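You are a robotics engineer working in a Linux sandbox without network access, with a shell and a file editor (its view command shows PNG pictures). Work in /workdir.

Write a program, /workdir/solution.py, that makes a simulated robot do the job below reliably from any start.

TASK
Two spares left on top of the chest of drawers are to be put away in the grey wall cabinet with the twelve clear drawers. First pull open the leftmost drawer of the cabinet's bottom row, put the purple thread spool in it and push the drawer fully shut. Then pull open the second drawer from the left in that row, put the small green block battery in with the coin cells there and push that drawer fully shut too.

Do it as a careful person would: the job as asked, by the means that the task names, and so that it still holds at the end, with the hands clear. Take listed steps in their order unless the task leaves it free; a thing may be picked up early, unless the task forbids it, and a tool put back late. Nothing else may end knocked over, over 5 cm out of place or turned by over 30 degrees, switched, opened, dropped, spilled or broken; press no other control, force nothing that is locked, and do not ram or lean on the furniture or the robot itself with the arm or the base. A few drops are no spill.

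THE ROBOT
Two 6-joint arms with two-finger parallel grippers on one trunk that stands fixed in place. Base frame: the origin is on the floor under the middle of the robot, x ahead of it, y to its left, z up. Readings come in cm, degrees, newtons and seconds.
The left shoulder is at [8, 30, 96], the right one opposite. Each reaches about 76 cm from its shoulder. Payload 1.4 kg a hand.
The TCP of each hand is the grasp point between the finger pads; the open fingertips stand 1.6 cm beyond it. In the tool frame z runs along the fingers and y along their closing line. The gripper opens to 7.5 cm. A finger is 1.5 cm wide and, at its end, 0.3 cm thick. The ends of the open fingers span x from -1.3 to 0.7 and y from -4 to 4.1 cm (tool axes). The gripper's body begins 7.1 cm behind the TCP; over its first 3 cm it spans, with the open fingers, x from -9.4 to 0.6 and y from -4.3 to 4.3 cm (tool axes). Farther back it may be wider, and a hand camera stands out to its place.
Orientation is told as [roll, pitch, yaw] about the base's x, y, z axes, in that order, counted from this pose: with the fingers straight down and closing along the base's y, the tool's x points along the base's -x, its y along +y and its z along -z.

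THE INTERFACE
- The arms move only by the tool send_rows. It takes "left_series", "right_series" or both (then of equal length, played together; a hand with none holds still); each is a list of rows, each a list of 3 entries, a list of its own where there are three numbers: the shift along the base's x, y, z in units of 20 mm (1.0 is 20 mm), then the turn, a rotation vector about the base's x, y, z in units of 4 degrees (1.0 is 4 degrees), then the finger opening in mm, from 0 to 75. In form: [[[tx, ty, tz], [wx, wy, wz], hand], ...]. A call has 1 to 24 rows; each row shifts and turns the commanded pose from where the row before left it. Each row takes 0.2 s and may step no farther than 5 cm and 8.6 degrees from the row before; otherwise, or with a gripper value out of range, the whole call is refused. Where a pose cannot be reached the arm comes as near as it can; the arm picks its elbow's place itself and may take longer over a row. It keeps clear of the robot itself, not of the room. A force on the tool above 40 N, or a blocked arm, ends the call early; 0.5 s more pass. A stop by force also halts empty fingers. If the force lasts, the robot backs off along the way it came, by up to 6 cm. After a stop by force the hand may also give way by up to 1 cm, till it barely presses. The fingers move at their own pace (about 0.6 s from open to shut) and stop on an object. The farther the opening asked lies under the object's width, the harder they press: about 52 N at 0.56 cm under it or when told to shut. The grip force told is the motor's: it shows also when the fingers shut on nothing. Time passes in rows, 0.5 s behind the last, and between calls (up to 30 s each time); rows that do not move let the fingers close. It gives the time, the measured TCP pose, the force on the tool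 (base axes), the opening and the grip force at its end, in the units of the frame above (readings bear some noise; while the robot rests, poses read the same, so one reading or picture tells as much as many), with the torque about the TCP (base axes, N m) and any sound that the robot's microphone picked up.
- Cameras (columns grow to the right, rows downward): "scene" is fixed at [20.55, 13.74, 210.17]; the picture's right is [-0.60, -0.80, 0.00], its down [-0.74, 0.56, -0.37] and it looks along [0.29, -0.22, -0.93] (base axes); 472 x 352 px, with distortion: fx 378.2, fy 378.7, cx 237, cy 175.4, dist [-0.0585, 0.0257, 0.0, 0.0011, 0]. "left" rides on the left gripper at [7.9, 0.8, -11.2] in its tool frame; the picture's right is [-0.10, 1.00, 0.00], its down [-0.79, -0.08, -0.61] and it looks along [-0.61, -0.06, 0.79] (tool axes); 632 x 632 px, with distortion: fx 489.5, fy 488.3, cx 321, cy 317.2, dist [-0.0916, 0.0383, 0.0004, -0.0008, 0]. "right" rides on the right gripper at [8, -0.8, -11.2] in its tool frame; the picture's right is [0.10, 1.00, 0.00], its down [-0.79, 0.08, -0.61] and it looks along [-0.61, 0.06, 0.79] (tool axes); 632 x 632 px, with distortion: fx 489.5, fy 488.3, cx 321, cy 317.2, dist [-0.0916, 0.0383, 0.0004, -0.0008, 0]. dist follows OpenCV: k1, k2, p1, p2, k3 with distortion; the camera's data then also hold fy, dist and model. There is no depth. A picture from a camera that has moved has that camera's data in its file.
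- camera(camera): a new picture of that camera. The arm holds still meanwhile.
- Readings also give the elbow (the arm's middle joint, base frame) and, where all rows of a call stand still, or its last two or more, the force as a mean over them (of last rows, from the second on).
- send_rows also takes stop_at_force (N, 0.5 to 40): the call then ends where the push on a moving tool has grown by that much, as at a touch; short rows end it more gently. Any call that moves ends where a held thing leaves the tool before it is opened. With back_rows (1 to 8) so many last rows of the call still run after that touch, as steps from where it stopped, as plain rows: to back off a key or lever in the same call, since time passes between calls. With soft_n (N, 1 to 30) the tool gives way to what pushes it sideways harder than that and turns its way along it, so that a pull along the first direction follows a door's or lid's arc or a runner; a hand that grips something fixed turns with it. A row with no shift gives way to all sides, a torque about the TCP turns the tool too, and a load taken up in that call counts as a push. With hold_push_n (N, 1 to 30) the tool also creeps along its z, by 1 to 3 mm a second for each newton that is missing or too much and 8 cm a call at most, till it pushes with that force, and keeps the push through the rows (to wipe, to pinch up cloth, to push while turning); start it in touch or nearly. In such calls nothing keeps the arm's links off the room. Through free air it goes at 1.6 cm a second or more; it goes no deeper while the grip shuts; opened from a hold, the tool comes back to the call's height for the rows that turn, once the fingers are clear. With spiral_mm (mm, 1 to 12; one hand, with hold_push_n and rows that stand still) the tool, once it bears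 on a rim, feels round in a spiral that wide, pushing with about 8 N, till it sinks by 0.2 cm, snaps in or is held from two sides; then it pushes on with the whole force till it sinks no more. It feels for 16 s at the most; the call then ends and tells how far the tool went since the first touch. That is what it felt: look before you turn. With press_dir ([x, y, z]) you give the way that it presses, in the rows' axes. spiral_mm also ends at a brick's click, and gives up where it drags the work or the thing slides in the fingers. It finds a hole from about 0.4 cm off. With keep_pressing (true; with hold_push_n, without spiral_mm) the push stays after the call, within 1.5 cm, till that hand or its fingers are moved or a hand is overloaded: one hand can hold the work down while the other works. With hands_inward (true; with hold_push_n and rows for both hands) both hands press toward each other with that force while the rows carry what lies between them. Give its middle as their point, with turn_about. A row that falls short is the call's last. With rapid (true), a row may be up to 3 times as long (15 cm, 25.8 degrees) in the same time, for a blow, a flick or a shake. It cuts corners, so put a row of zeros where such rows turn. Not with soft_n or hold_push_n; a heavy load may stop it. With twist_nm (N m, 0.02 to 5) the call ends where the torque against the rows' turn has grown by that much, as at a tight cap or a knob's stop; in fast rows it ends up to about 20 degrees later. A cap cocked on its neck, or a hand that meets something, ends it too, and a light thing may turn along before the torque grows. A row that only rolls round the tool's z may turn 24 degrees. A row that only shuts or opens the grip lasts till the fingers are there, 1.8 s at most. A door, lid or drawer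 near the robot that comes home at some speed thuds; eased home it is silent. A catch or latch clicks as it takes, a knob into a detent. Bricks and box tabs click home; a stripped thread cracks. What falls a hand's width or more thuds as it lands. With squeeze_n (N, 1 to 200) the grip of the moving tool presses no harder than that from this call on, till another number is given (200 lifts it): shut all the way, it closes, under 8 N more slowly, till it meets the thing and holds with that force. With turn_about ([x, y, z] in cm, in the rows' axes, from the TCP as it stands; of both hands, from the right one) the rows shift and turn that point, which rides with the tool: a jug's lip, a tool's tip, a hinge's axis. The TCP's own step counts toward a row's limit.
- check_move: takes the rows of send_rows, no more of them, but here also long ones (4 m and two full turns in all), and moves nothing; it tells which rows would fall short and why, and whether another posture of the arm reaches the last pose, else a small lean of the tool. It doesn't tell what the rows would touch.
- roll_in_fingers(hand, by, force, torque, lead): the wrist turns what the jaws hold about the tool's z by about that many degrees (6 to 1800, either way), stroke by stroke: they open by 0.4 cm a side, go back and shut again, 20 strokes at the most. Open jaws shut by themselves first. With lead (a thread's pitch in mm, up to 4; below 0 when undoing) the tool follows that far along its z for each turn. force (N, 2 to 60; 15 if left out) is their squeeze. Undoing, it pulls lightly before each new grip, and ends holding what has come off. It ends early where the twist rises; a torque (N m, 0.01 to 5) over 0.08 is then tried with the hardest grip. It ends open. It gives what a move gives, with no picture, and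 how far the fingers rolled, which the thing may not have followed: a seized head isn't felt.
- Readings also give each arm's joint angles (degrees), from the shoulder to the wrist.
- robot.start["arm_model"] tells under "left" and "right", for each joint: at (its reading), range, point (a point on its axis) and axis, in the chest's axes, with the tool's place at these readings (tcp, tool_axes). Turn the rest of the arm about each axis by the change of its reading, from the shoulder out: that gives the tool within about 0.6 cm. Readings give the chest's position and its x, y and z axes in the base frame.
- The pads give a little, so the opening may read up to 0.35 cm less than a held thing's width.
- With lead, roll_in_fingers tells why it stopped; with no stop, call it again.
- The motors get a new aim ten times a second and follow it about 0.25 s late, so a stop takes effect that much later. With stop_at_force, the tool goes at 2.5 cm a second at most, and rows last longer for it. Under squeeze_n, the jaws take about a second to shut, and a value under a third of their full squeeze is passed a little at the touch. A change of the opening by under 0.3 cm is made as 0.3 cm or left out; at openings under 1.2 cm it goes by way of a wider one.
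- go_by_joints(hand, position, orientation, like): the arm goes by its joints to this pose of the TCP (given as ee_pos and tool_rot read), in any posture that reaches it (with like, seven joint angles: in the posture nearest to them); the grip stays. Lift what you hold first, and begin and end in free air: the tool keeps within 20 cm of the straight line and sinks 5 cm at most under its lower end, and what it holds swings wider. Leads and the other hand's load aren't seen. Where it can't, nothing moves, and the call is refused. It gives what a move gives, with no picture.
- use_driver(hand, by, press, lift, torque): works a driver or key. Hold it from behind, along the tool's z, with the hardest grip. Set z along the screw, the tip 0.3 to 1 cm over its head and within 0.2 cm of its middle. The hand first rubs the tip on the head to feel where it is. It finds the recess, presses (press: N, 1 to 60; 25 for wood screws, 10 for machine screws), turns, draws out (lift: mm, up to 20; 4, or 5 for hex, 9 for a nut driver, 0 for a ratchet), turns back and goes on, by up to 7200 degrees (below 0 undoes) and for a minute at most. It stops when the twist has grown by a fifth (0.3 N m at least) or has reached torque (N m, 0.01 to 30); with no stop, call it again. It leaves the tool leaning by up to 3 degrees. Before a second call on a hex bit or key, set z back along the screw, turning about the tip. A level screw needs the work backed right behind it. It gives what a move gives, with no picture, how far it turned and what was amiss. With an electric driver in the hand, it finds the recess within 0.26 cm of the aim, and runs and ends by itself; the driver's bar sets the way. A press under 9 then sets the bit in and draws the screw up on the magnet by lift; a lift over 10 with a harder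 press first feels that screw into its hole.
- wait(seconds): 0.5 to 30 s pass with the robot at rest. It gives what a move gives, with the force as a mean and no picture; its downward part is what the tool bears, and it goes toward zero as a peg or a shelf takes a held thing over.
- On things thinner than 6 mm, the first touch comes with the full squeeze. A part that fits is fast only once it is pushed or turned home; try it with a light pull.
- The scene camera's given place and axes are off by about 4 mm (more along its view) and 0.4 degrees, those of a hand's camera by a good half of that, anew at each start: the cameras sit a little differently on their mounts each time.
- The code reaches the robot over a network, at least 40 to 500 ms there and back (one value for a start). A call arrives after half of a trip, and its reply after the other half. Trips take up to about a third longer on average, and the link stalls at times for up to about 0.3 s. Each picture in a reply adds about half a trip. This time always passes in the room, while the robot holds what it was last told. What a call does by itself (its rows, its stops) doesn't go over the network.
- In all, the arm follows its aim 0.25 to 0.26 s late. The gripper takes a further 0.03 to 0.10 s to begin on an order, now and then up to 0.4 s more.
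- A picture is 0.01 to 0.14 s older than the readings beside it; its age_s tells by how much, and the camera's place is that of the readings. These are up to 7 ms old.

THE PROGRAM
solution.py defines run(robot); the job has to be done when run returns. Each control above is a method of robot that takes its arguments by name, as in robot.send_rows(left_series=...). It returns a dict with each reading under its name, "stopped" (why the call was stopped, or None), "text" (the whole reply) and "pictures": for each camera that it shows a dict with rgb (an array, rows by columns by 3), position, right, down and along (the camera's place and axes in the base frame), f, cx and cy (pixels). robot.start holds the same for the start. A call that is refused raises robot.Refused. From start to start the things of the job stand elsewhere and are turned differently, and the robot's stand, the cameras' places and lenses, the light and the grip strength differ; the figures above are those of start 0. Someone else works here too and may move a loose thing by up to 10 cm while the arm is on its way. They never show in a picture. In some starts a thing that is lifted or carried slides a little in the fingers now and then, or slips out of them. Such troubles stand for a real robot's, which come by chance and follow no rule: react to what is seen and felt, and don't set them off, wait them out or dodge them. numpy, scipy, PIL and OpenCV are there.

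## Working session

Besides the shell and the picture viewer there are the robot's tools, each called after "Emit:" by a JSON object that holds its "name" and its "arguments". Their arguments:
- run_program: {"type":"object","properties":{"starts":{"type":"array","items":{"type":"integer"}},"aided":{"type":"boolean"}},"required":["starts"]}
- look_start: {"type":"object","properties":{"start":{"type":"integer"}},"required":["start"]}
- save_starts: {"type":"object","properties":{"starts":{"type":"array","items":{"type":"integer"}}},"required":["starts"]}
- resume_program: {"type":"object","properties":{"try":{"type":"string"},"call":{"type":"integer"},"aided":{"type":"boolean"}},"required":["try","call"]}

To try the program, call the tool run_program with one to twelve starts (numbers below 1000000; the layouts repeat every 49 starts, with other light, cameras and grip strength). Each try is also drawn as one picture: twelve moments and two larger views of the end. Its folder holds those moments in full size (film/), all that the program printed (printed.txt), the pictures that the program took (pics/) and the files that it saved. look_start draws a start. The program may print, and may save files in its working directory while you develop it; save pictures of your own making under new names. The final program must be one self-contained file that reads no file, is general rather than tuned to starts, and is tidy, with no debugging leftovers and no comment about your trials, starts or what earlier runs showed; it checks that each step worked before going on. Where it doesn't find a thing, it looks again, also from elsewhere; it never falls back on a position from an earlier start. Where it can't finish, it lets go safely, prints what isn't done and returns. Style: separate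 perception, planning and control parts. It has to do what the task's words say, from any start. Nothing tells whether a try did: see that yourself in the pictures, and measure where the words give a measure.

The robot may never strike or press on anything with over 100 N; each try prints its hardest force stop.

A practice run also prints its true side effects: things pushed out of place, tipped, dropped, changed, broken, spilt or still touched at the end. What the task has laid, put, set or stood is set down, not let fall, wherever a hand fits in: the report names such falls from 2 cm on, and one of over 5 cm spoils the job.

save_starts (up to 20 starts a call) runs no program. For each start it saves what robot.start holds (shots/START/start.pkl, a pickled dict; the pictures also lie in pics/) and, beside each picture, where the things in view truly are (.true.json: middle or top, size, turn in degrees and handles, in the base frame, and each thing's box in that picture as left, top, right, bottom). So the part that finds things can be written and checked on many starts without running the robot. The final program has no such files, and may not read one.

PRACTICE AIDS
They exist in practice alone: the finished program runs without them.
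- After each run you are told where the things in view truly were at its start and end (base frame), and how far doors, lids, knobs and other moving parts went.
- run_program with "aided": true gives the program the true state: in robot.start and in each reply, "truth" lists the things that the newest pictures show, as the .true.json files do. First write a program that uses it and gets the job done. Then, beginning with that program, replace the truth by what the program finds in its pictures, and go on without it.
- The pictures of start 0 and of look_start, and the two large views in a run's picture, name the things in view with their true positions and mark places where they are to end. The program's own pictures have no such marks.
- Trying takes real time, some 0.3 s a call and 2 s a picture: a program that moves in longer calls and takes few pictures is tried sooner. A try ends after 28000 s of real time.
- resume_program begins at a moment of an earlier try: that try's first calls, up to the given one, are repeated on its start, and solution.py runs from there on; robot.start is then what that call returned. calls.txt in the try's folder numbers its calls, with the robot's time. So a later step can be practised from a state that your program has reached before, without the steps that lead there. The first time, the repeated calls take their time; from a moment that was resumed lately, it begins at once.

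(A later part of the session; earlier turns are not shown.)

View /workdir/dev/z.png

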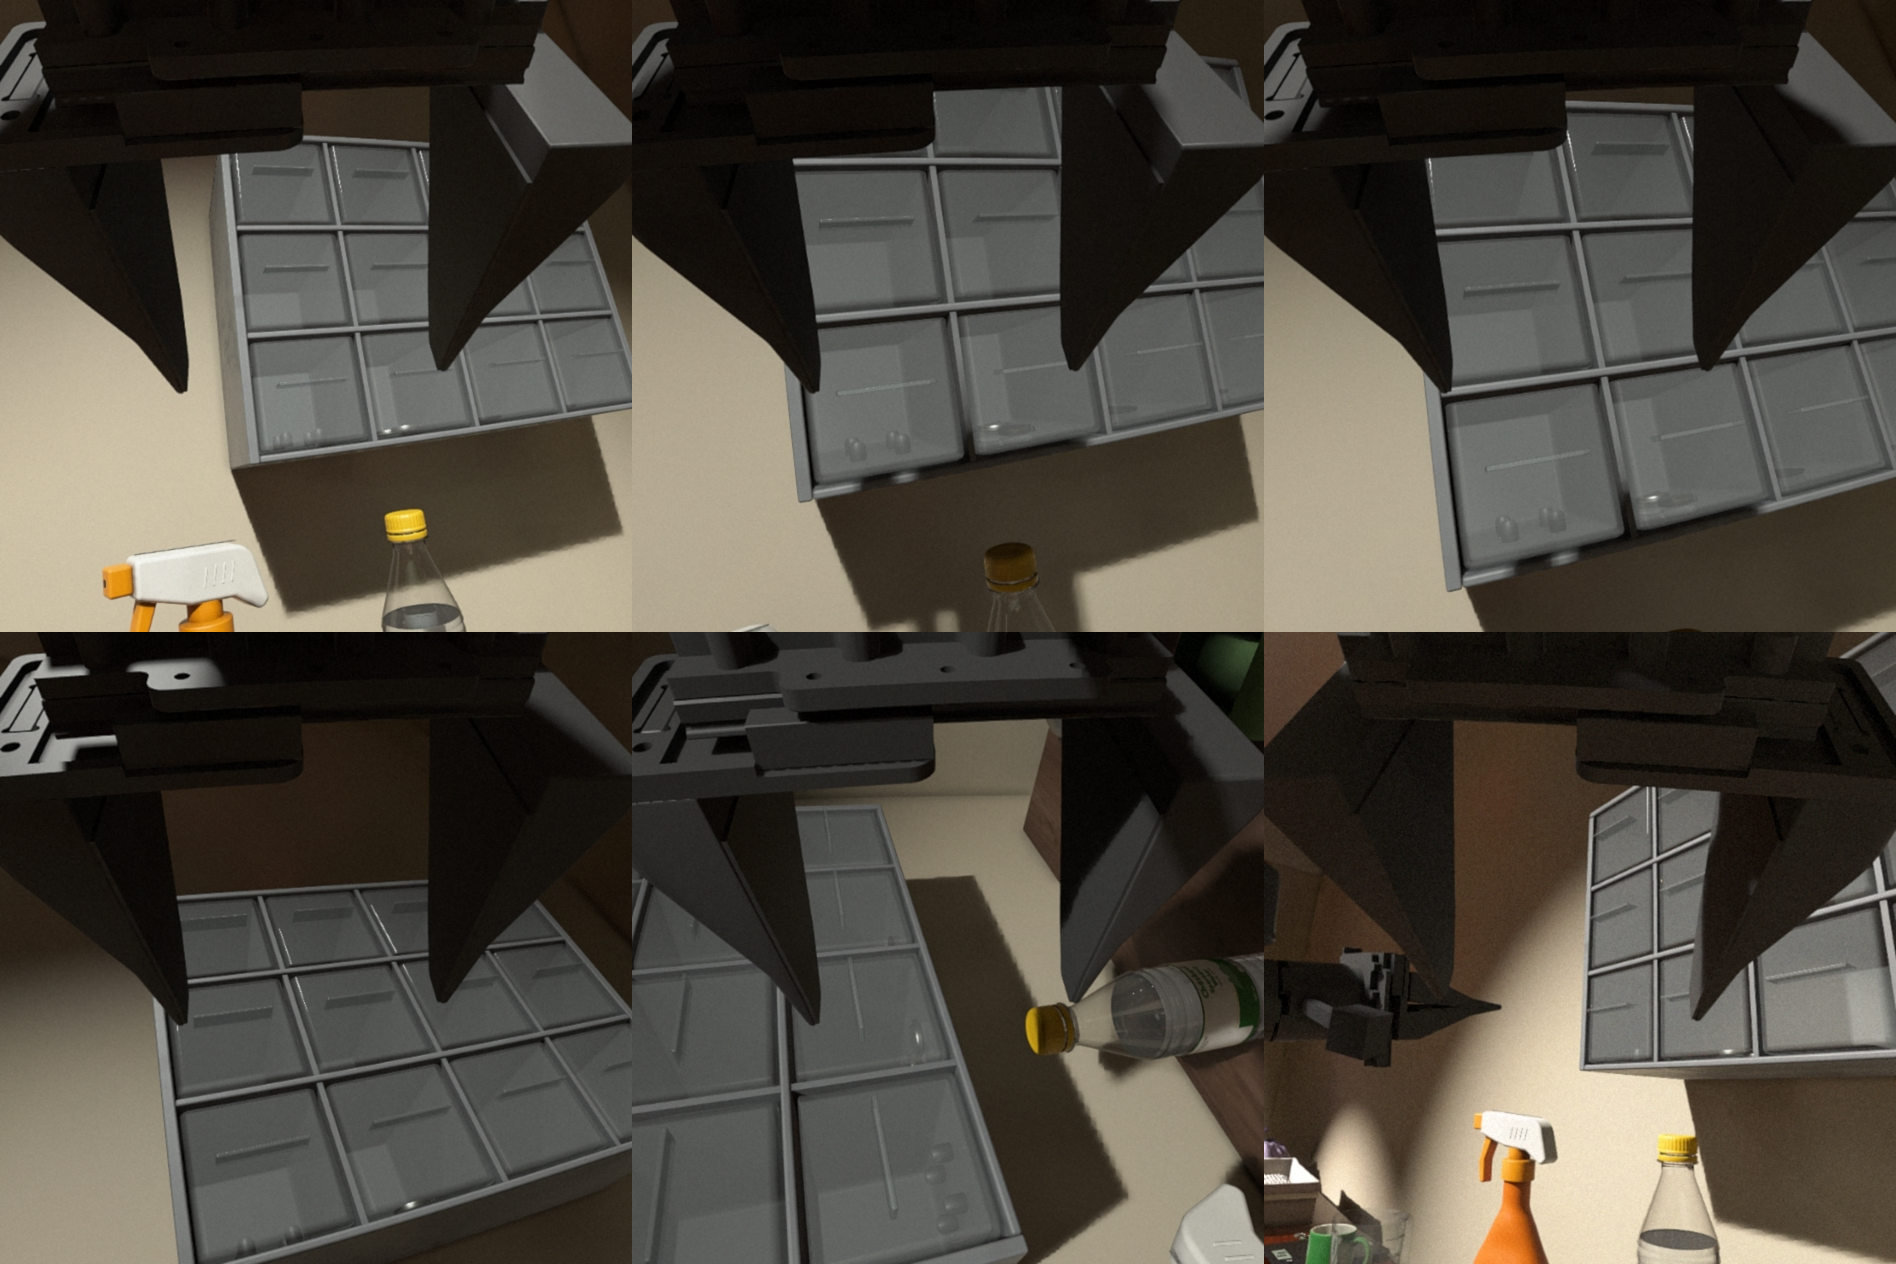

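```bash
cd /workdir/runs/004_start0; python3 - <<'E'
import pickle,cv2,numpy as np
L=pickle.load(open('log.pkl','rb'))
g=lambda i:L[i][2]['pictures'][L[i][1]]['rgb'][::-1,::-1,::-1]
def z(im,x,y,w,h,k): 
    c=cv2.resize(im[y:y+h,x:x+w],None,fx=k,fy=k,interpolation=cv2.INTER_CUBIC).astype(np.float32)
    return np.clip((c/255)**0.8*1.4*255,0,255).astype(np.uint8)
a=z(g(4),150,350,300,250,3);b=z(g(8),130,382,300,250,3);c=z(g(13),0,280,300,250,3);d=z(g(5),160,382,300,250,3)
cv2.imwrite('/workdir/dev/z.png',np.vstack([np.hstack([a,b]),np.hstack([c,d])]))
for t in L[4][2]['truth']: print(t)
E
```

```text
{'name': 'bottom left parts cabinet drawer', 'centre': [72.3, 1.6, 117.0], 'handles': [[64.0, 1.6, 118.6]], 'moves': 'slides', 'axis': [-1.0, 0.0, 0.0], 'now': 0.0, 'shut_open': [0.0, 12.5]}
{'name': 'thread spool', 'centre': [47.6, 16.8, 88.1], 'size': [2.8, 2.8, 4.3], 'yaw': -54.0, 'tilt': 0, 'foot_top_z': [86.0, 90.3]}
{'name': 'bottom second parts cabinet drawer', 'centre': [72.3, -8.1, 117.0], 'handles': [[64.0, -8.1, 118.6]], 'moves': 'slides', 'axis': [-1.0, 0.0, 0.0], 'now': 0.0, 'shut_open': [0.0, 12.5]}
{'name': 'block battery', 'centre': [37.7, -6.1, 88.4], 'size': [2.6, 1.8, 4.8], 'yaw': 68.0, 'tilt': 0, 'foot_top_z': [86.0, 90.8]}
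{'name': 'bottom second parts cabinet drawer inside', 'top': [72.4, -8.1, 114.2], 'size': [8.3, 14.5], 'yaw': -90.0}
{'name': 'used battery box', 'centre': [45.8, -22.5, 90.0], 'size': [14.0, 11.0, 8.0], 'yaw': -84.0, 'tilt': 0, 'foot_top_z': [86.0, 94.0]}
{'name': 'valve cap', 'centre': [69.5, 3.0, 114.8], 'size': [1.1, 1.1, 1.2], 'yaw': -90.0, 'tilt': 0, 'foot_top_z': [114.2, 115.4]}
{'name': 'valve cap', 'centre': [69.5, 0.0, 114.8], 'size': [1.1, 1.1, 1.2], 'yaw': -90.0, 'tilt': 0, 'foot_top_z': [114.2, 115.4]}
{'name': 'lid', 'centre': [65.8, -5.0, 107.0], 'size': [3.2, 3.2, 1.3], 'yaw': -90.0, 'tilt': 0, 'foot_top_z': [106.3, 107.6]}
{'name': 'middle left parts cabinet drawer', 'centre': [72.3, 1.6, 126.7], 'handles': [[64.0, 1.6, 128.4]], 'moves': 'slides', 'axis': [-1.0, 0.0, 0.0], 'now': 0.0, 'shut_open': [0.0, 12.5]}
{'name': 'new coin cell', 'centre': [69.4, -8.4, 114.4], 'size': [2.9, 2.4, 0.5], 'yaw': -90.0, 'tilt': 0, 'foot_top_z': [114.2, 114.7]}
{'name': 'valve cap', 'centre': [73.0, 3.0, 114.8], 'size': [1.1, 1.1, 1.2], 'yaw': -90.0, 'tilt': 0, 'foot_top_z': [114.2, 115.4]}
{'name': 'valve cap', 'centre': [73.0, 0.0, 114.8], 'size': [1.1, 1.1, 1.2], 'yaw': -90.0, 'tilt': 0, 'foot_top_z': [114.2, 115.4]}
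{'name': 'middle second parts cabinet drawer', 'centre': [72.3, -8.1, 126.7], 'handles': [[64.0, -8.1, 128.4]], 'moves': 'slides', 'axis': [-1.0, 0.0, 0.0], 'now': 0.0, 'shut_open': [0.0, 12.5]}
{'name': 'top left parts cabinet drawer', 'centre': [72.3, 1.6, 136.4], 'handles': [[64.0, 1.6, 138.1]], 'moves': 'slides', 'axis': [-1.0, 0.0, 0.0], 'now': 0.0, 'shut_open': [0.0, 12.5]}
{'name': 'new coin cell', 'centre': [73.6, -8.3, 114.4], 'size': [2.9, 2.4, 0.5], 'yaw': -60.0, 'tilt': 0, 'foot_top_z': [114.2, 114.7]}
```

View /workdir/dev/z.png

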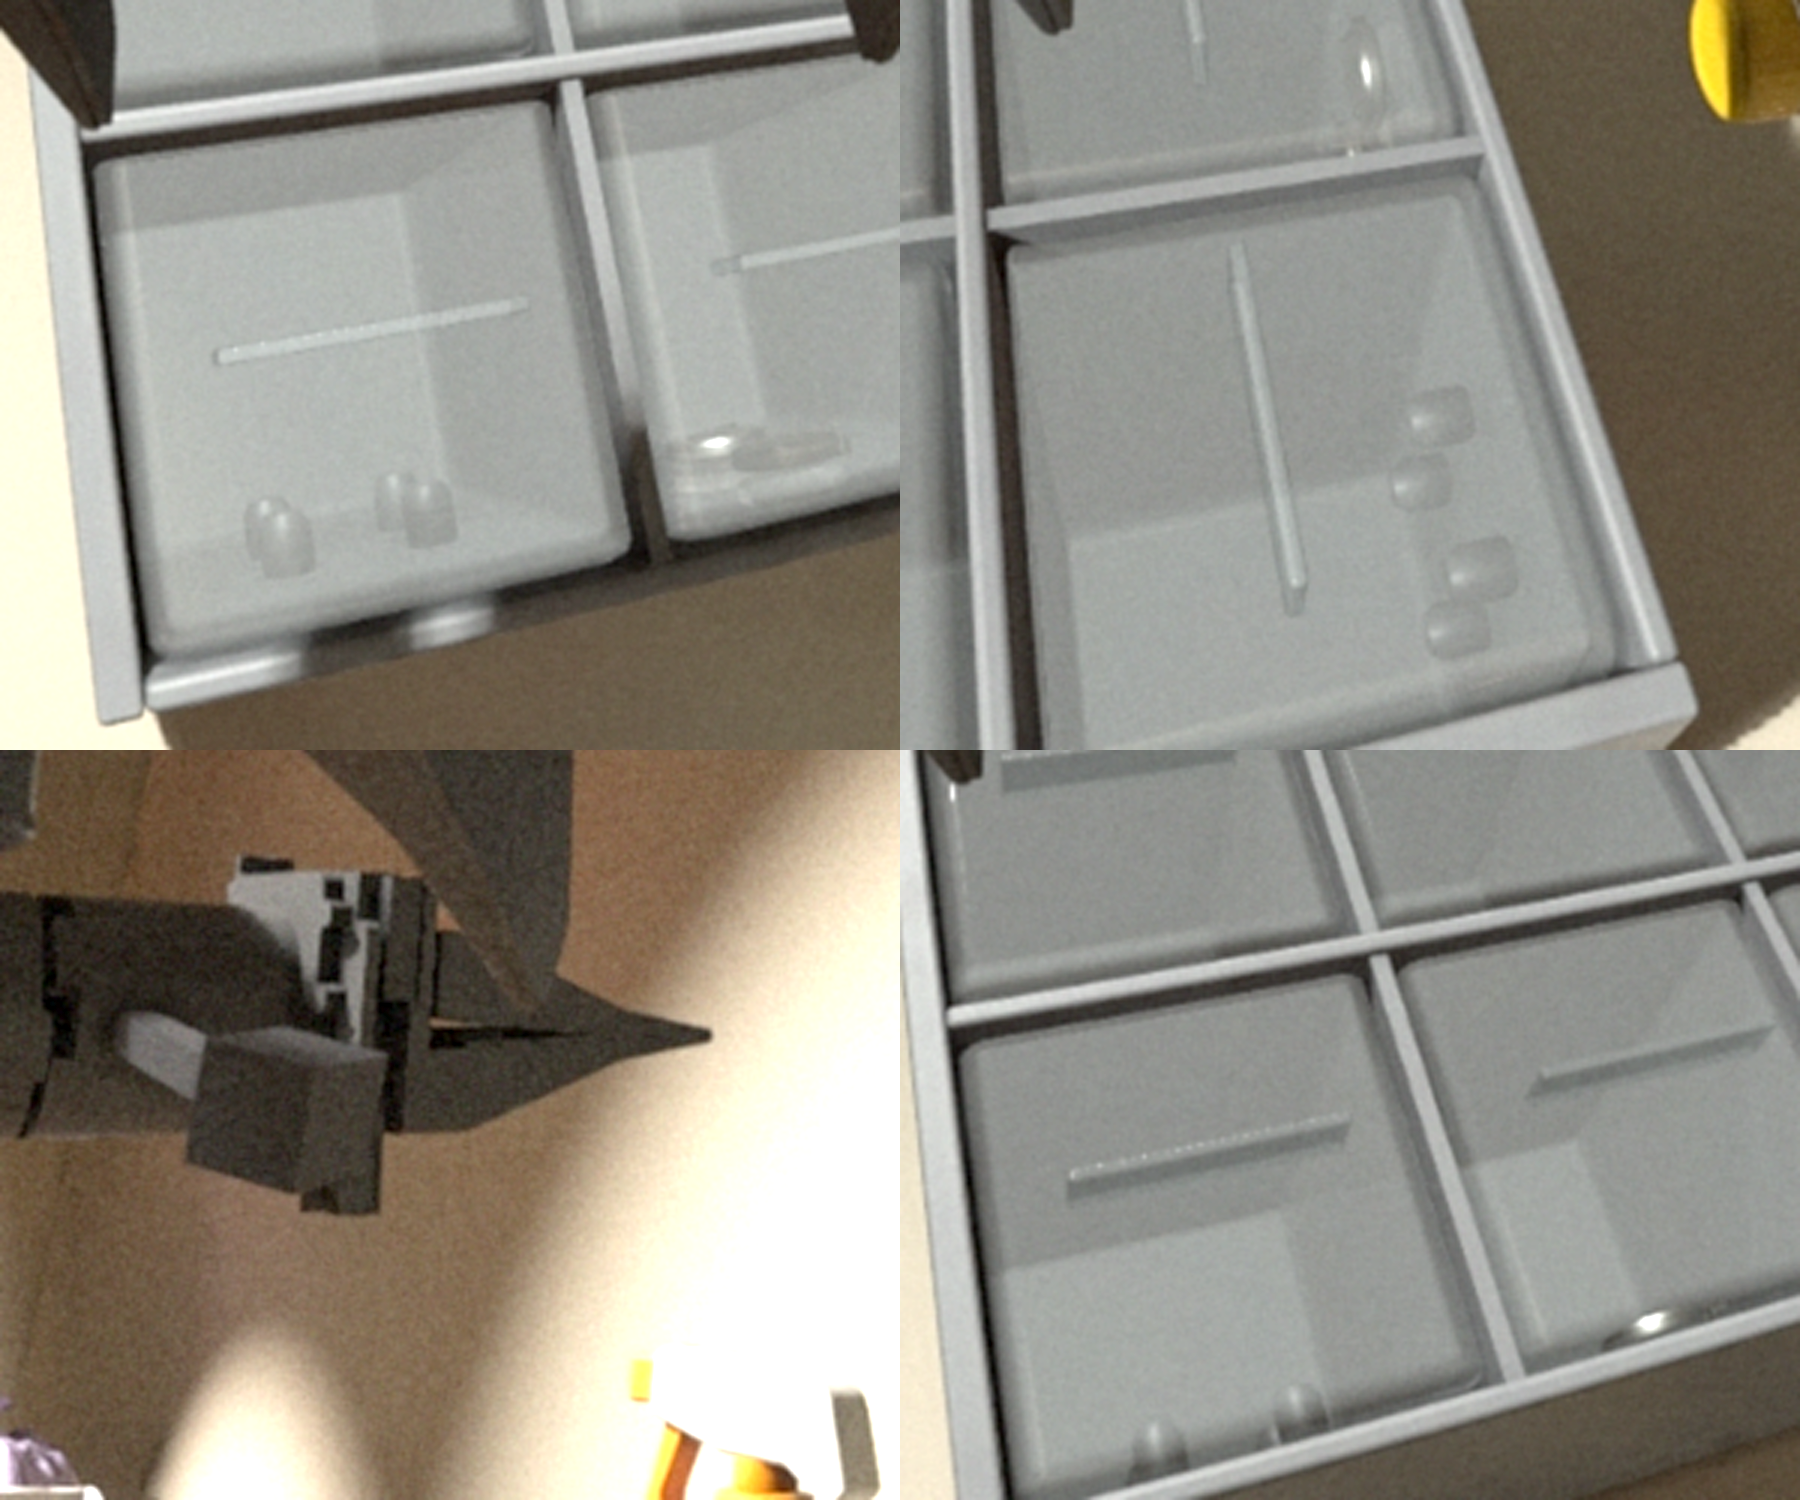

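```bash
cd /workdir
python3 - <<'E'
import pickle,cv2,numpy as np
from scipy.spatial.transform import Rotation as Rot
L=pickle.load(open('runs/004_start0/log.pkl','rb'))
# (col line index j, row line index k): upright-picture pixel in mosaic
def P(j,k): return [0,-9.7*j,9.733*k]
lab={0:(0,0,{(1,0):(373,440),(1,1):(357,326),(1,2):(341,229),(2,0):(476,425),(3,0):(566,411),(3,1):(541,318),(1,3):(329,143)}),
 4:(1264,0,{(1,1):(1604,373),(1,2):(1575,224),(2,1):(1741,353),(2,0):(1779,502),(1,0):(1634,540),(3,1):(1851,337),(3,2):(1812,207)}),
 5:(0,632,{(1,1):(320,1078),(1,2):(286,971),(2,1):(441,1055),(2,2):(396,958),(1,0):(368,1225),(2,0):(505,1186),(3,1):(545,1035),(3,0):(617,1153),(1,3):(260,895)})}
out=[]
for i,(ox,oy,d) in lab.items():
    p=L[i][2]['pictures'][L[i][1]]
    K=np.array([[p['f'],0,p['cx']],[0,p['fy'],p['cy']],[0,0,1]])
    X=np.array([P(*k) for k in d],float);u=631-(np.array(list(d.values()),float)-[ox,oy])
    ok,r,t=cv2.solvePnP(X,u,K,p['dist'],flags=cv2.SOLVEPNP_IPPE); r,t=cv2.solvePnPRefineLM(X,u,K,p['dist'],r,t)
    R=cv2.Rodrigues(r)[0]; c=(-R.T@t).ravel()
    Rr=np.array([p['right'],p['down'],p['along']])
    print(i,np.abs(cv2.projectPoints(X,r,t,K,p['dist'])[0][:,0]-u).max(),'origin',p['position']-c,Rot.from_matrix(R.T@Rr).as_rotvec(degrees=True))
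    ys,zs=np.meshgrid(np.arange(2,-22,-1/30),np.arange(32,-2,-1/30))
    G=np.stack([0*ys,ys,zs],-1).reshape(-1,3)
    m=cv2.projectPoints(G,r,t,K,p['dist'])[0].reshape(*ys.shape,2).astype(np.float32)
    im=cv2.remap(p['rgb'][...,::-1],m[...,0],m[...,1],cv2.INTER_CUBIC)
    out.append(np.clip(im*1.5,0,255).astype(np.uint8))
cv2.imwrite('dev/z.png',np.hstack(out)[:,:1900])
E
```

```text
0 2.42797328889867 origin [ 66.67722386   6.91375896 113.8049934 ] [2.3904775  0.23484344 0.09387446]
4 4.177115283527257 origin [ 64.83178887   5.36082958 111.6709979 ] [ 4.23973129  3.19560124 -2.81521184]
5 2.522244343139647 origin [ 65.06475567   5.18206245 113.16314678] [ 3.96125666 -0.05421908 -1.45440244]
```

View /workdir/dev/z.png

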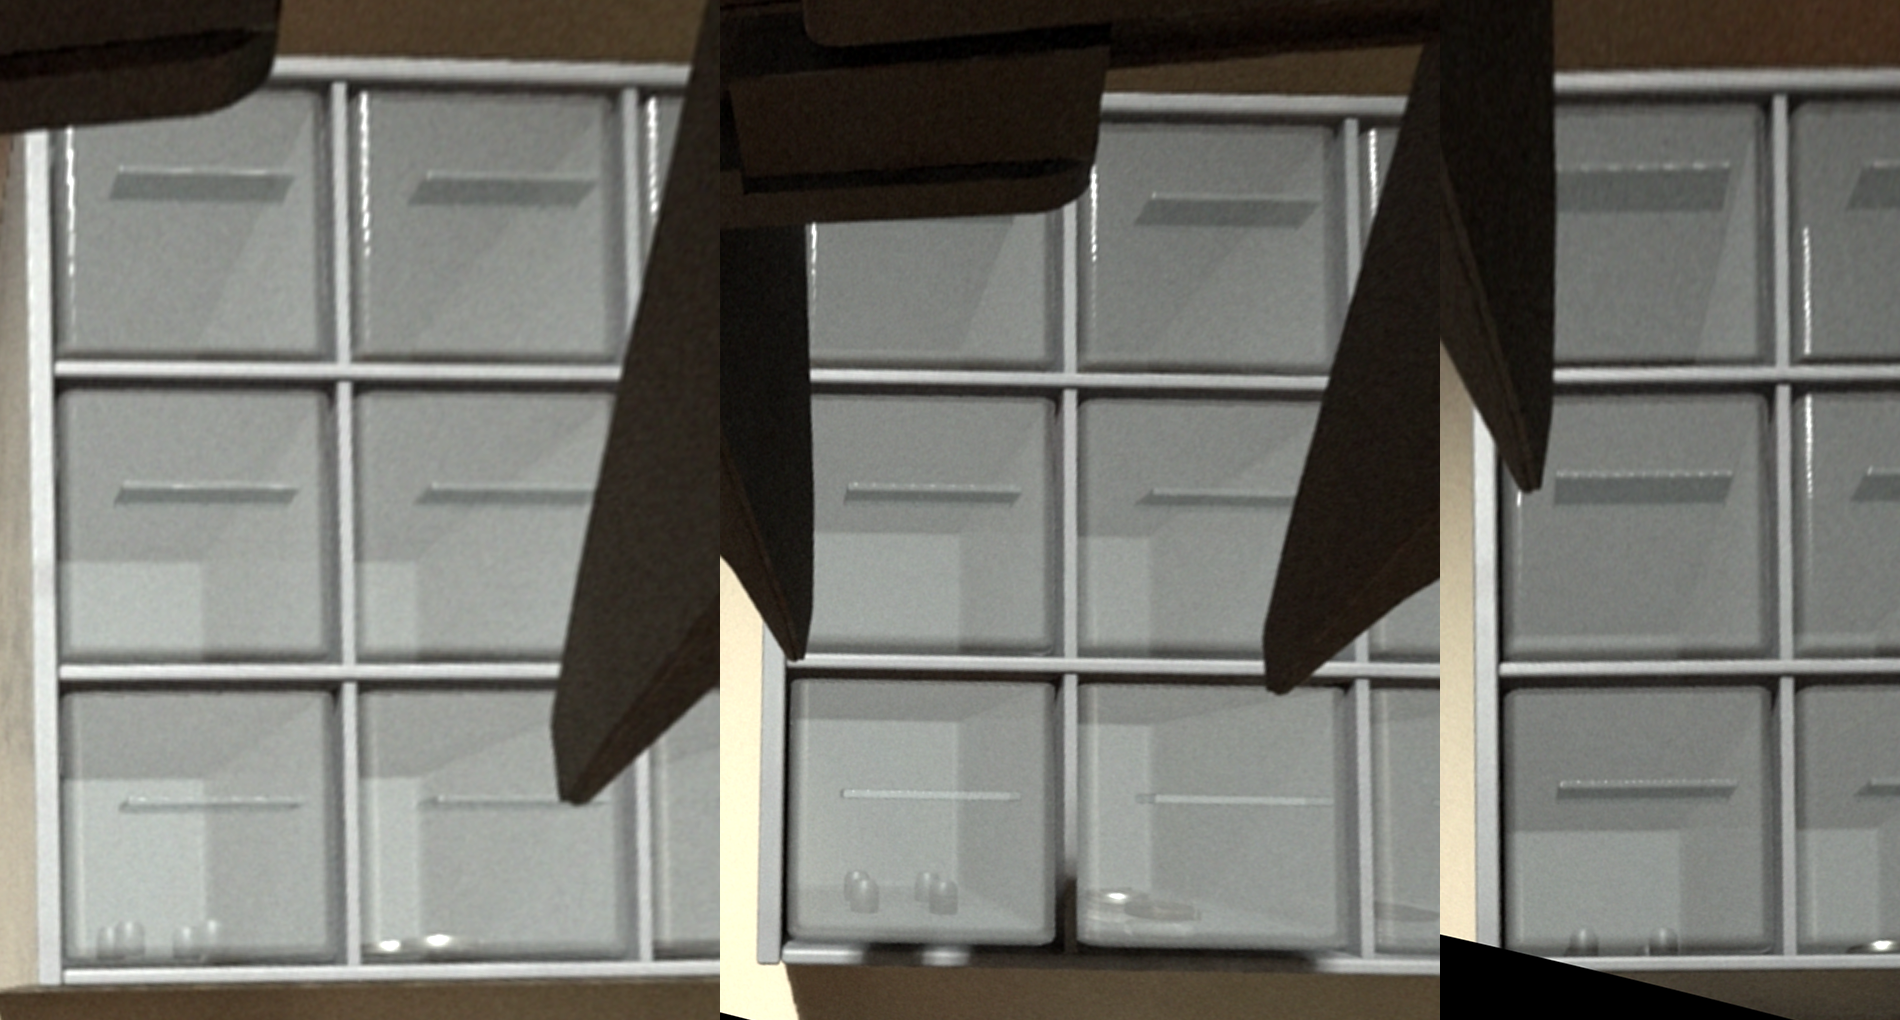

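```bash
cd /workdir; mkdir -p src; cat > src/a_geometry.py <<'E'
import numpy as np
import cv2
from scipy import ndimage
from scipy.optimize import least_squares
from scipy.spatial.transform import Rotation


# ======================================================================================
# Geometry: poses (4 x 4, cm), cameras and the arms' kinematics
# ======================================================================================

FINGERS_DOWN = np.diag([-1.0, 1.0, -1.0])
UP = np.array([0.0, 0.0, 1.0])


def pose(position=(0, 0, 0), rotation=None):
    T = np.eye(4)
    T[:3, 3] = position
    if rotation is not None:
        T[:3, :3] = rotation
    return T


def inverse(T):
    return pose(-T[:3, :3].T @ T[:3, 3], T[:3, :3].T)


def apply(T, points):
    return np.asarray(points, float) @ T[:3, :3].T + T[:3, 3]


def shifted(T, shift):
    return pose(T[:3, 3] + shift, T[:3, :3])


def turn(vector):
    """The rotation matrix of a rotation vector in degrees."""
    return cv2.Rodrigues(np.radians(np.asarray(vector, float)))[0]


def turn_of(R):
    return Rotation.from_matrix(R).as_rotvec(degrees=True)


def unit(v):
    return np.asarray(v, float) / np.linalg.norm(v)


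def wrap(angle, period=360.0):
    return (angle + period / 2) % period - period / 2


def aim(dip, heading=0.0, roll=0.0):
    """Tool axes with the fingers `dip` degrees under the level, rolled about themselves."""
    return turn([0, 0, heading]) @ turn([0, dip - 90, 0]) @ FINGERS_DOWN @ turn([0, 0, roll])


def between(A, B, share):
    R = turn(share * turn_of(B[:3, :3] @ A[:3, :3].T)) @ A[:3, :3]
    return pose(A[:3, 3] + share * (B[:3, 3] - A[:3, 3]), R)


def apart(A, B):
    """The distance (cm) and the angle (degrees) between two poses."""
    return (np.linalg.norm(B[:3, 3] - A[:3, 3]),
            np.linalg.norm(turn_of(B[:3, :3] @ A[:3, :3].T)))


def line_of_poses(A, B, step, step_turn):
    distance, angle = apart(A, B)
    n = int(max(1, np.ceil(distance / step), np.ceil(angle / step_turn)))
    return [between(A, B, (i + 1) / n) for i in range(n)]


class View:
    """A picture with its lens and the pose of its camera."""

    def __init__(self, picture):
        self.rgb = np.ascontiguousarray(picture["rgb"], np.uint8)
        self.focal = np.array([picture["f"], picture.get("fy", picture["f"])], float)
        self.centre = np.array([picture["cx"], picture["cy"]], float)
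        self.dist = np.array(picture.get("dist", np.zeros(5)), float)
        axes = np.column_stack([picture["right"], picture["down"], picture["along"]])
        self.told = pose(picture["position"], Rotation.from_matrix(axes).as_matrix())
        self.pose = self.told
        self.free = np.ones(self.rgb.shape[:2], bool)
        light = cv2.GaussianBlur(self.rgb.astype(np.float32), (0, 0), 0.7)
        self.log_grey = np.log(light.mean(axis=2) + 6.0)

    def project(self, points, camera=None):
        """Pixels of points; those behind or far beside the lens land outside the picture."""
        local = apply(inverse(self.pose if camera is None else camera), points)
        depth = np.maximum(local[..., 2], 1e-3)
        x, y = np.clip(local[..., 0] / depth, -2, 2), np.clip(local[..., 1] / depth, -2, 2)
        k1, k2, p1, p2, k3 = self.dist
        r2 = np.minimum(x * x + y * y, 1.5)
        radial = 1 + r2 * (k1 + r2 * (k2 + r2 * k3))
        u = x * radial + 2 * p1 * x * y + p2 * (r2 + 2 * x * x)
        v = y * radial + p1 * (r2 + 2 * y * y) + 2 * p2 * x * y
        return np.stack([u, v], -1) * self.focal + self.centre

    def rays(self, pixels):
        pixels = np.asarray(pixels, float)
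        plain = ((pixels - self.centre) / self.focal).reshape(-1, 1, 2)
        xy = cv2.undistortPoints(plain, np.eye(3), self.dist)[:, 0]
        rays = np.column_stack([xy, np.ones(len(xy))]) @ self.pose[:3, :3].T
        rays /= np.linalg.norm(rays, axis=1, keepdims=True)
        return rays.reshape(pixels.shape[:-1] + (3,))

    def on_level(self, pixels, height):
        rays = self.rays(pixels)
        return self.pose[:3, 3] + rays * ((height - self.pose[2, 3]) / rays[..., 2:])

    def sample(self, image, pixels):
        return ndimage.map_coordinates(image, [pixels[..., 1], pixels[..., 0]], order=1,
                                       mode="nearest")

    def shows(self, pixels):
        """Which pixels lie in the picture and are not behind the gripper."""
        rows, columns = self.free.shape
        u, v = np.rint(pixels[..., 0]).astype(int), np.rint(pixels[..., 1]).astype(int)
        inside = (u >= 1) & (u < columns - 1) & (v >= 1) & (v < rows - 1)
        return inside & self.free[np.clip(v, 0, rows - 1), np.clip(u, 0, columns - 1)]


class Kinematics:
    """One arm: a turntable, three pitch joints, a wrist yaw and a roll."""

    MOVING = [0, 1, 3, 4, 5, 6]

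    def __init__(self, model, chest):
        pick = lambda key: np.array(model[key], float)[self.MOVING]
        self.at, self.range = pick("at"), pick("range")
        self.points = apply(chest, pick("point"))
        self.axes = np.array([unit(a) for a in pick("axis")]) @ chest[:3, :3].T
        tool_axes = Rotation.from_matrix(np.array(model["tool_axes"]).T).as_matrix()
        self.tool = chest @ pose(model["tcp"], tool_axes)
        self.side = -np.sign(self.axes[0, 2])
        tool, points, _ = self.forward([0, 0, 90, 0, 90, 0])
        self.foot = points[0, :2]
        self.shoulder = np.array([points[1, 0] - points[0, 0], points[1, 2]])
        upper, fore = points[2] - points[1], points[3] - points[2]
        self.upper, self.fore = np.linalg.norm(upper), np.linalg.norm(fore)
        self.crook = np.degrees(np.arctan2(fore[2], fore[0]))
        self.neck = points[4, 0] - points[3, 0]
        self.wrist = apply(inverse(tool), [points[4, 0], points[3, 1], points[3, 2]])

    def forward(self, angles):
        """The tool's pose, with a point on each joint's axis and these axes."""
        T, points, axes = np.eye(4), [], []
        for point, axis, angle in zip(self.points, self.axes, np.asarray(angles) - self.at):
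            points.append(apply(T, point))
            axes.append(T[:3, :3] @ axis)
            R = turn(axis * angle)
            T = T @ pose(point - R @ point, R)
        return T @ self.tool, np.array(points), np.array(axes)

    def solve(self, T, spare=0.5, margin=3.0):
        """Joint angles for a tool pose, or None if it lacks `spare` cm or `margin` degrees."""
        wrist = apply(T, self.wrist)
        out = np.append(unit(wrist[:2] - self.foot), 0.0)
        across = np.cross(UP, out)
        z = T[:3, 2]
        neck = unit([z @ out, z[2]])
        reach = np.array([(wrist[:2] - self.foot) @ out[:2], wrist[2]])
        reach = reach - self.neck * neck - self.shoulder
        span = np.linalg.norm(reach)
        if not 8.0 < span < self.upper + self.fore - spare:
            return None
        lean = np.arccos((self.upper ** 2 + span ** 2 - self.fore ** 2) / (2 * self.upper * span))
        bend = np.arccos((span ** 2 - self.upper ** 2 - self.fore ** 2) / (2 * self.upper * self.fore))
        shoulder = np.degrees(np.arctan2(*reach) - lean)
        elbow = np.degrees(bend) + self.crook
        pitch = wrap(np.degrees(np.arctan2(*neck)) - shoulder - elbow)
        under = neck[1] * out - neck[0] * UP
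        roll = np.degrees(np.arctan2(-T[:3, 1] @ under, T[:3, 0] @ under))
        angles = np.array([-self.side * np.degrees(np.arctan2(out[1], out[0])), shoulder, elbow, pitch,
                           90 + self.side * np.degrees(np.arcsin(z @ across)), -self.side * roll])
        inside = (angles > self.range[:, 0] + margin) & (angles < self.range[:, 1] - margin)
        return angles if inside.all() else None
E
cat > src/b_cabinet.py <<'E'


# ======================================================================================
# Perception: the cabinet
# Its frame: the origin lies on the front, where the bottom left cell's lower left bars
# cross; x points into the cabinet, y to the left, z up.
# ======================================================================================

COLUMNS, ROWS = 4, 3
CELL_WIDTH, CELL_HEIGHT = 9.7, 9.73
BAR, OUTER_BAR = 0.45, 0.8


def bar_pieces():
    """Short pieces of the front's bars: middles, directions along and across, and widths."""
    pieces = []
    thick = (OUTER_BAR - BAR) / 2
    shares = (0.2, 0.5, 0.8)
    for j in range(COLUMNS + 1):
        edge = (j == 0) - (j == COLUMNS)
        for z in (CELL_HEIGHT * (k + s) for k in range(ROWS) for s in shares):
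            pieces.append([0, edge * thick - CELL_WIDTH * j, z, 0, 0, 1, 0, 1, 0, OUTER_BAR if edge else BAR])
    for k in range(ROWS + 1):
        edge = k == ROWS
        for y in (-CELL_WIDTH * (j + s) for j in range(COLUMNS) for s in shares):
            pieces.append([0, y, edge * thick + CELL_HEIGHT * k, 0, 1, 0, 0, 0, 1, OUTER_BAR if edge else BAR])
    pieces = np.array(pieces)
    return pieces[:, :3], pieces[:, 3:6], pieces[:, 6:9], pieces[:, 9]


BAR_MIDDLES, BAR_ALONG, BAR_ACROSS, BAR_WIDTHS = bar_pieces()
E
cat > dev/t1.py <<'E'
import pickle
exec(open('src/a_geometry.py').read())
s=pickle.load(open('shots/3/start.pkl','rb'))
rng=np.random.default_rng(0)
for h in('left','right'):
    k=Kinematics(s['arm_model'][h],pose(s['chest position']))
    print(k.foot,k.shoulder,k.upper,k.fore,k.crook,k.neck,k.wrist,k.side)
    for i in range(4):
        q=np.array([20,20,80,20,90,0])+rng.uniform(-1,1,6)*[30,30,30,50,50,100]
        print((k.solve(k.forward(q)[0])-q).round(2))
k=Kinematics(s['arm_model']['left'],pose(s['chest position']))
print(k.forward([47.7, 15.0, 90.0, -4.1, 132.5, -86.7])[0][:3,3],[50.6, 2.48, 117.6])
for x,y in [(54.8,1.6),(54.8,6.5),(54.8,11.6),(49.8,-3.4),(54.8,-3.4),(57,1.6),(59,1.6)]:
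    hd=np.degrees(np.arctan2(y-30,x-6))
    print(x,y,[(dh,max([d for d in range(0,60) if k.solve(pose([x,y,120.5],aim(d,hd+dh)),0.4) is not None]+[-1])) for dh in(-30,-15,0,15,30)])
E
python3 dev/t1.py
```

```text
[ 5.99 30.  ] [ 2.00002483 96.01      ] 26.403586877543738 25.21728375539285 13.742586694064705 7.395545859237174 [-4.39183236e+00 -6.78838098e-03 -1.66308954e+01] 1.0
[-0.   -0.01  0.01 -0.   -0.   -0.  ]
[-0.   -0.01  0.01 -0.   -0.   -0.01]
[ 0.01  0.01 -0.01 -0.    0.   -0.01]
[ 0.01  0.   -0.01  0.    0.   -0.01]
[  5.99 -30.  ] [ 2.00002413 96.01      ] 26.403520598586837 25.21962331201638 13.752782759397212 7.40285905172064 [-4.39925779e+00 -3.60508479e-03 -1.66329354e+01] -1.0
[ 0.01  0.   -0.    0.   -0.    0.  ]
[-0.01  0.02 -0.04  0.02 -0.   -0.01]
[-0.01  0.01 -0.02  0.01  0.   -0.01]
[ 0.    0.    0.01 -0.01  0.   -0.  ]
[ 50.60505233   2.46841265 117.5558816 ] [50.6, 2.48, 117.6]
54.8 1.6 [(-30, 18), (-15, 22), (0, 23), (15, 22), (30, 18)]
54.8 6.5 [(-30, 21), (-15, 25), (0, 27), (15, 25), (30, 21)]
54.8 11.6 [(-30, 24), (-15, 28), (0, 30), (15, 28), (30, 24)]
49.8 -3.4 [(-30, 20), (-15, 24), (0, 25), (15, 24), (30, 20)]
54.8 -3.4 [(-30, 13), (-15, 17), (0, 19), (15, 17), (30, 13)]
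57 1.6 [(-30, 14), (-15, 19), (0, 20), (15, 19), (30, 14)]
59 1.6 [(-30, 11), (-15, 16), (0, 17), (15, 16), (30, 11)]
```

```bash
cd /workdir; python3 - <<'E'
import pickle,cv2,numpy as np
L=pickle.load(open('runs/004_start0/log.pkl','rb'))
g=lambda i:L[i][2]['pictures'][L[i][1]]['rgb'][...,::-1]
def z(im): 
    c=cv2.resize(im,None,fx=1.5,fy=1.5,interpolation=cv2.INTER_CUBIC).astype(np.float32)
    return np.clip((c/255)**0.6*1.3*255,0,255).astype(np.uint8)
cv2.imwrite('/workdir/dev/z.png',np.hstack([z(g(11)),z(g(12))]))
E
```

```text
(no output)
```

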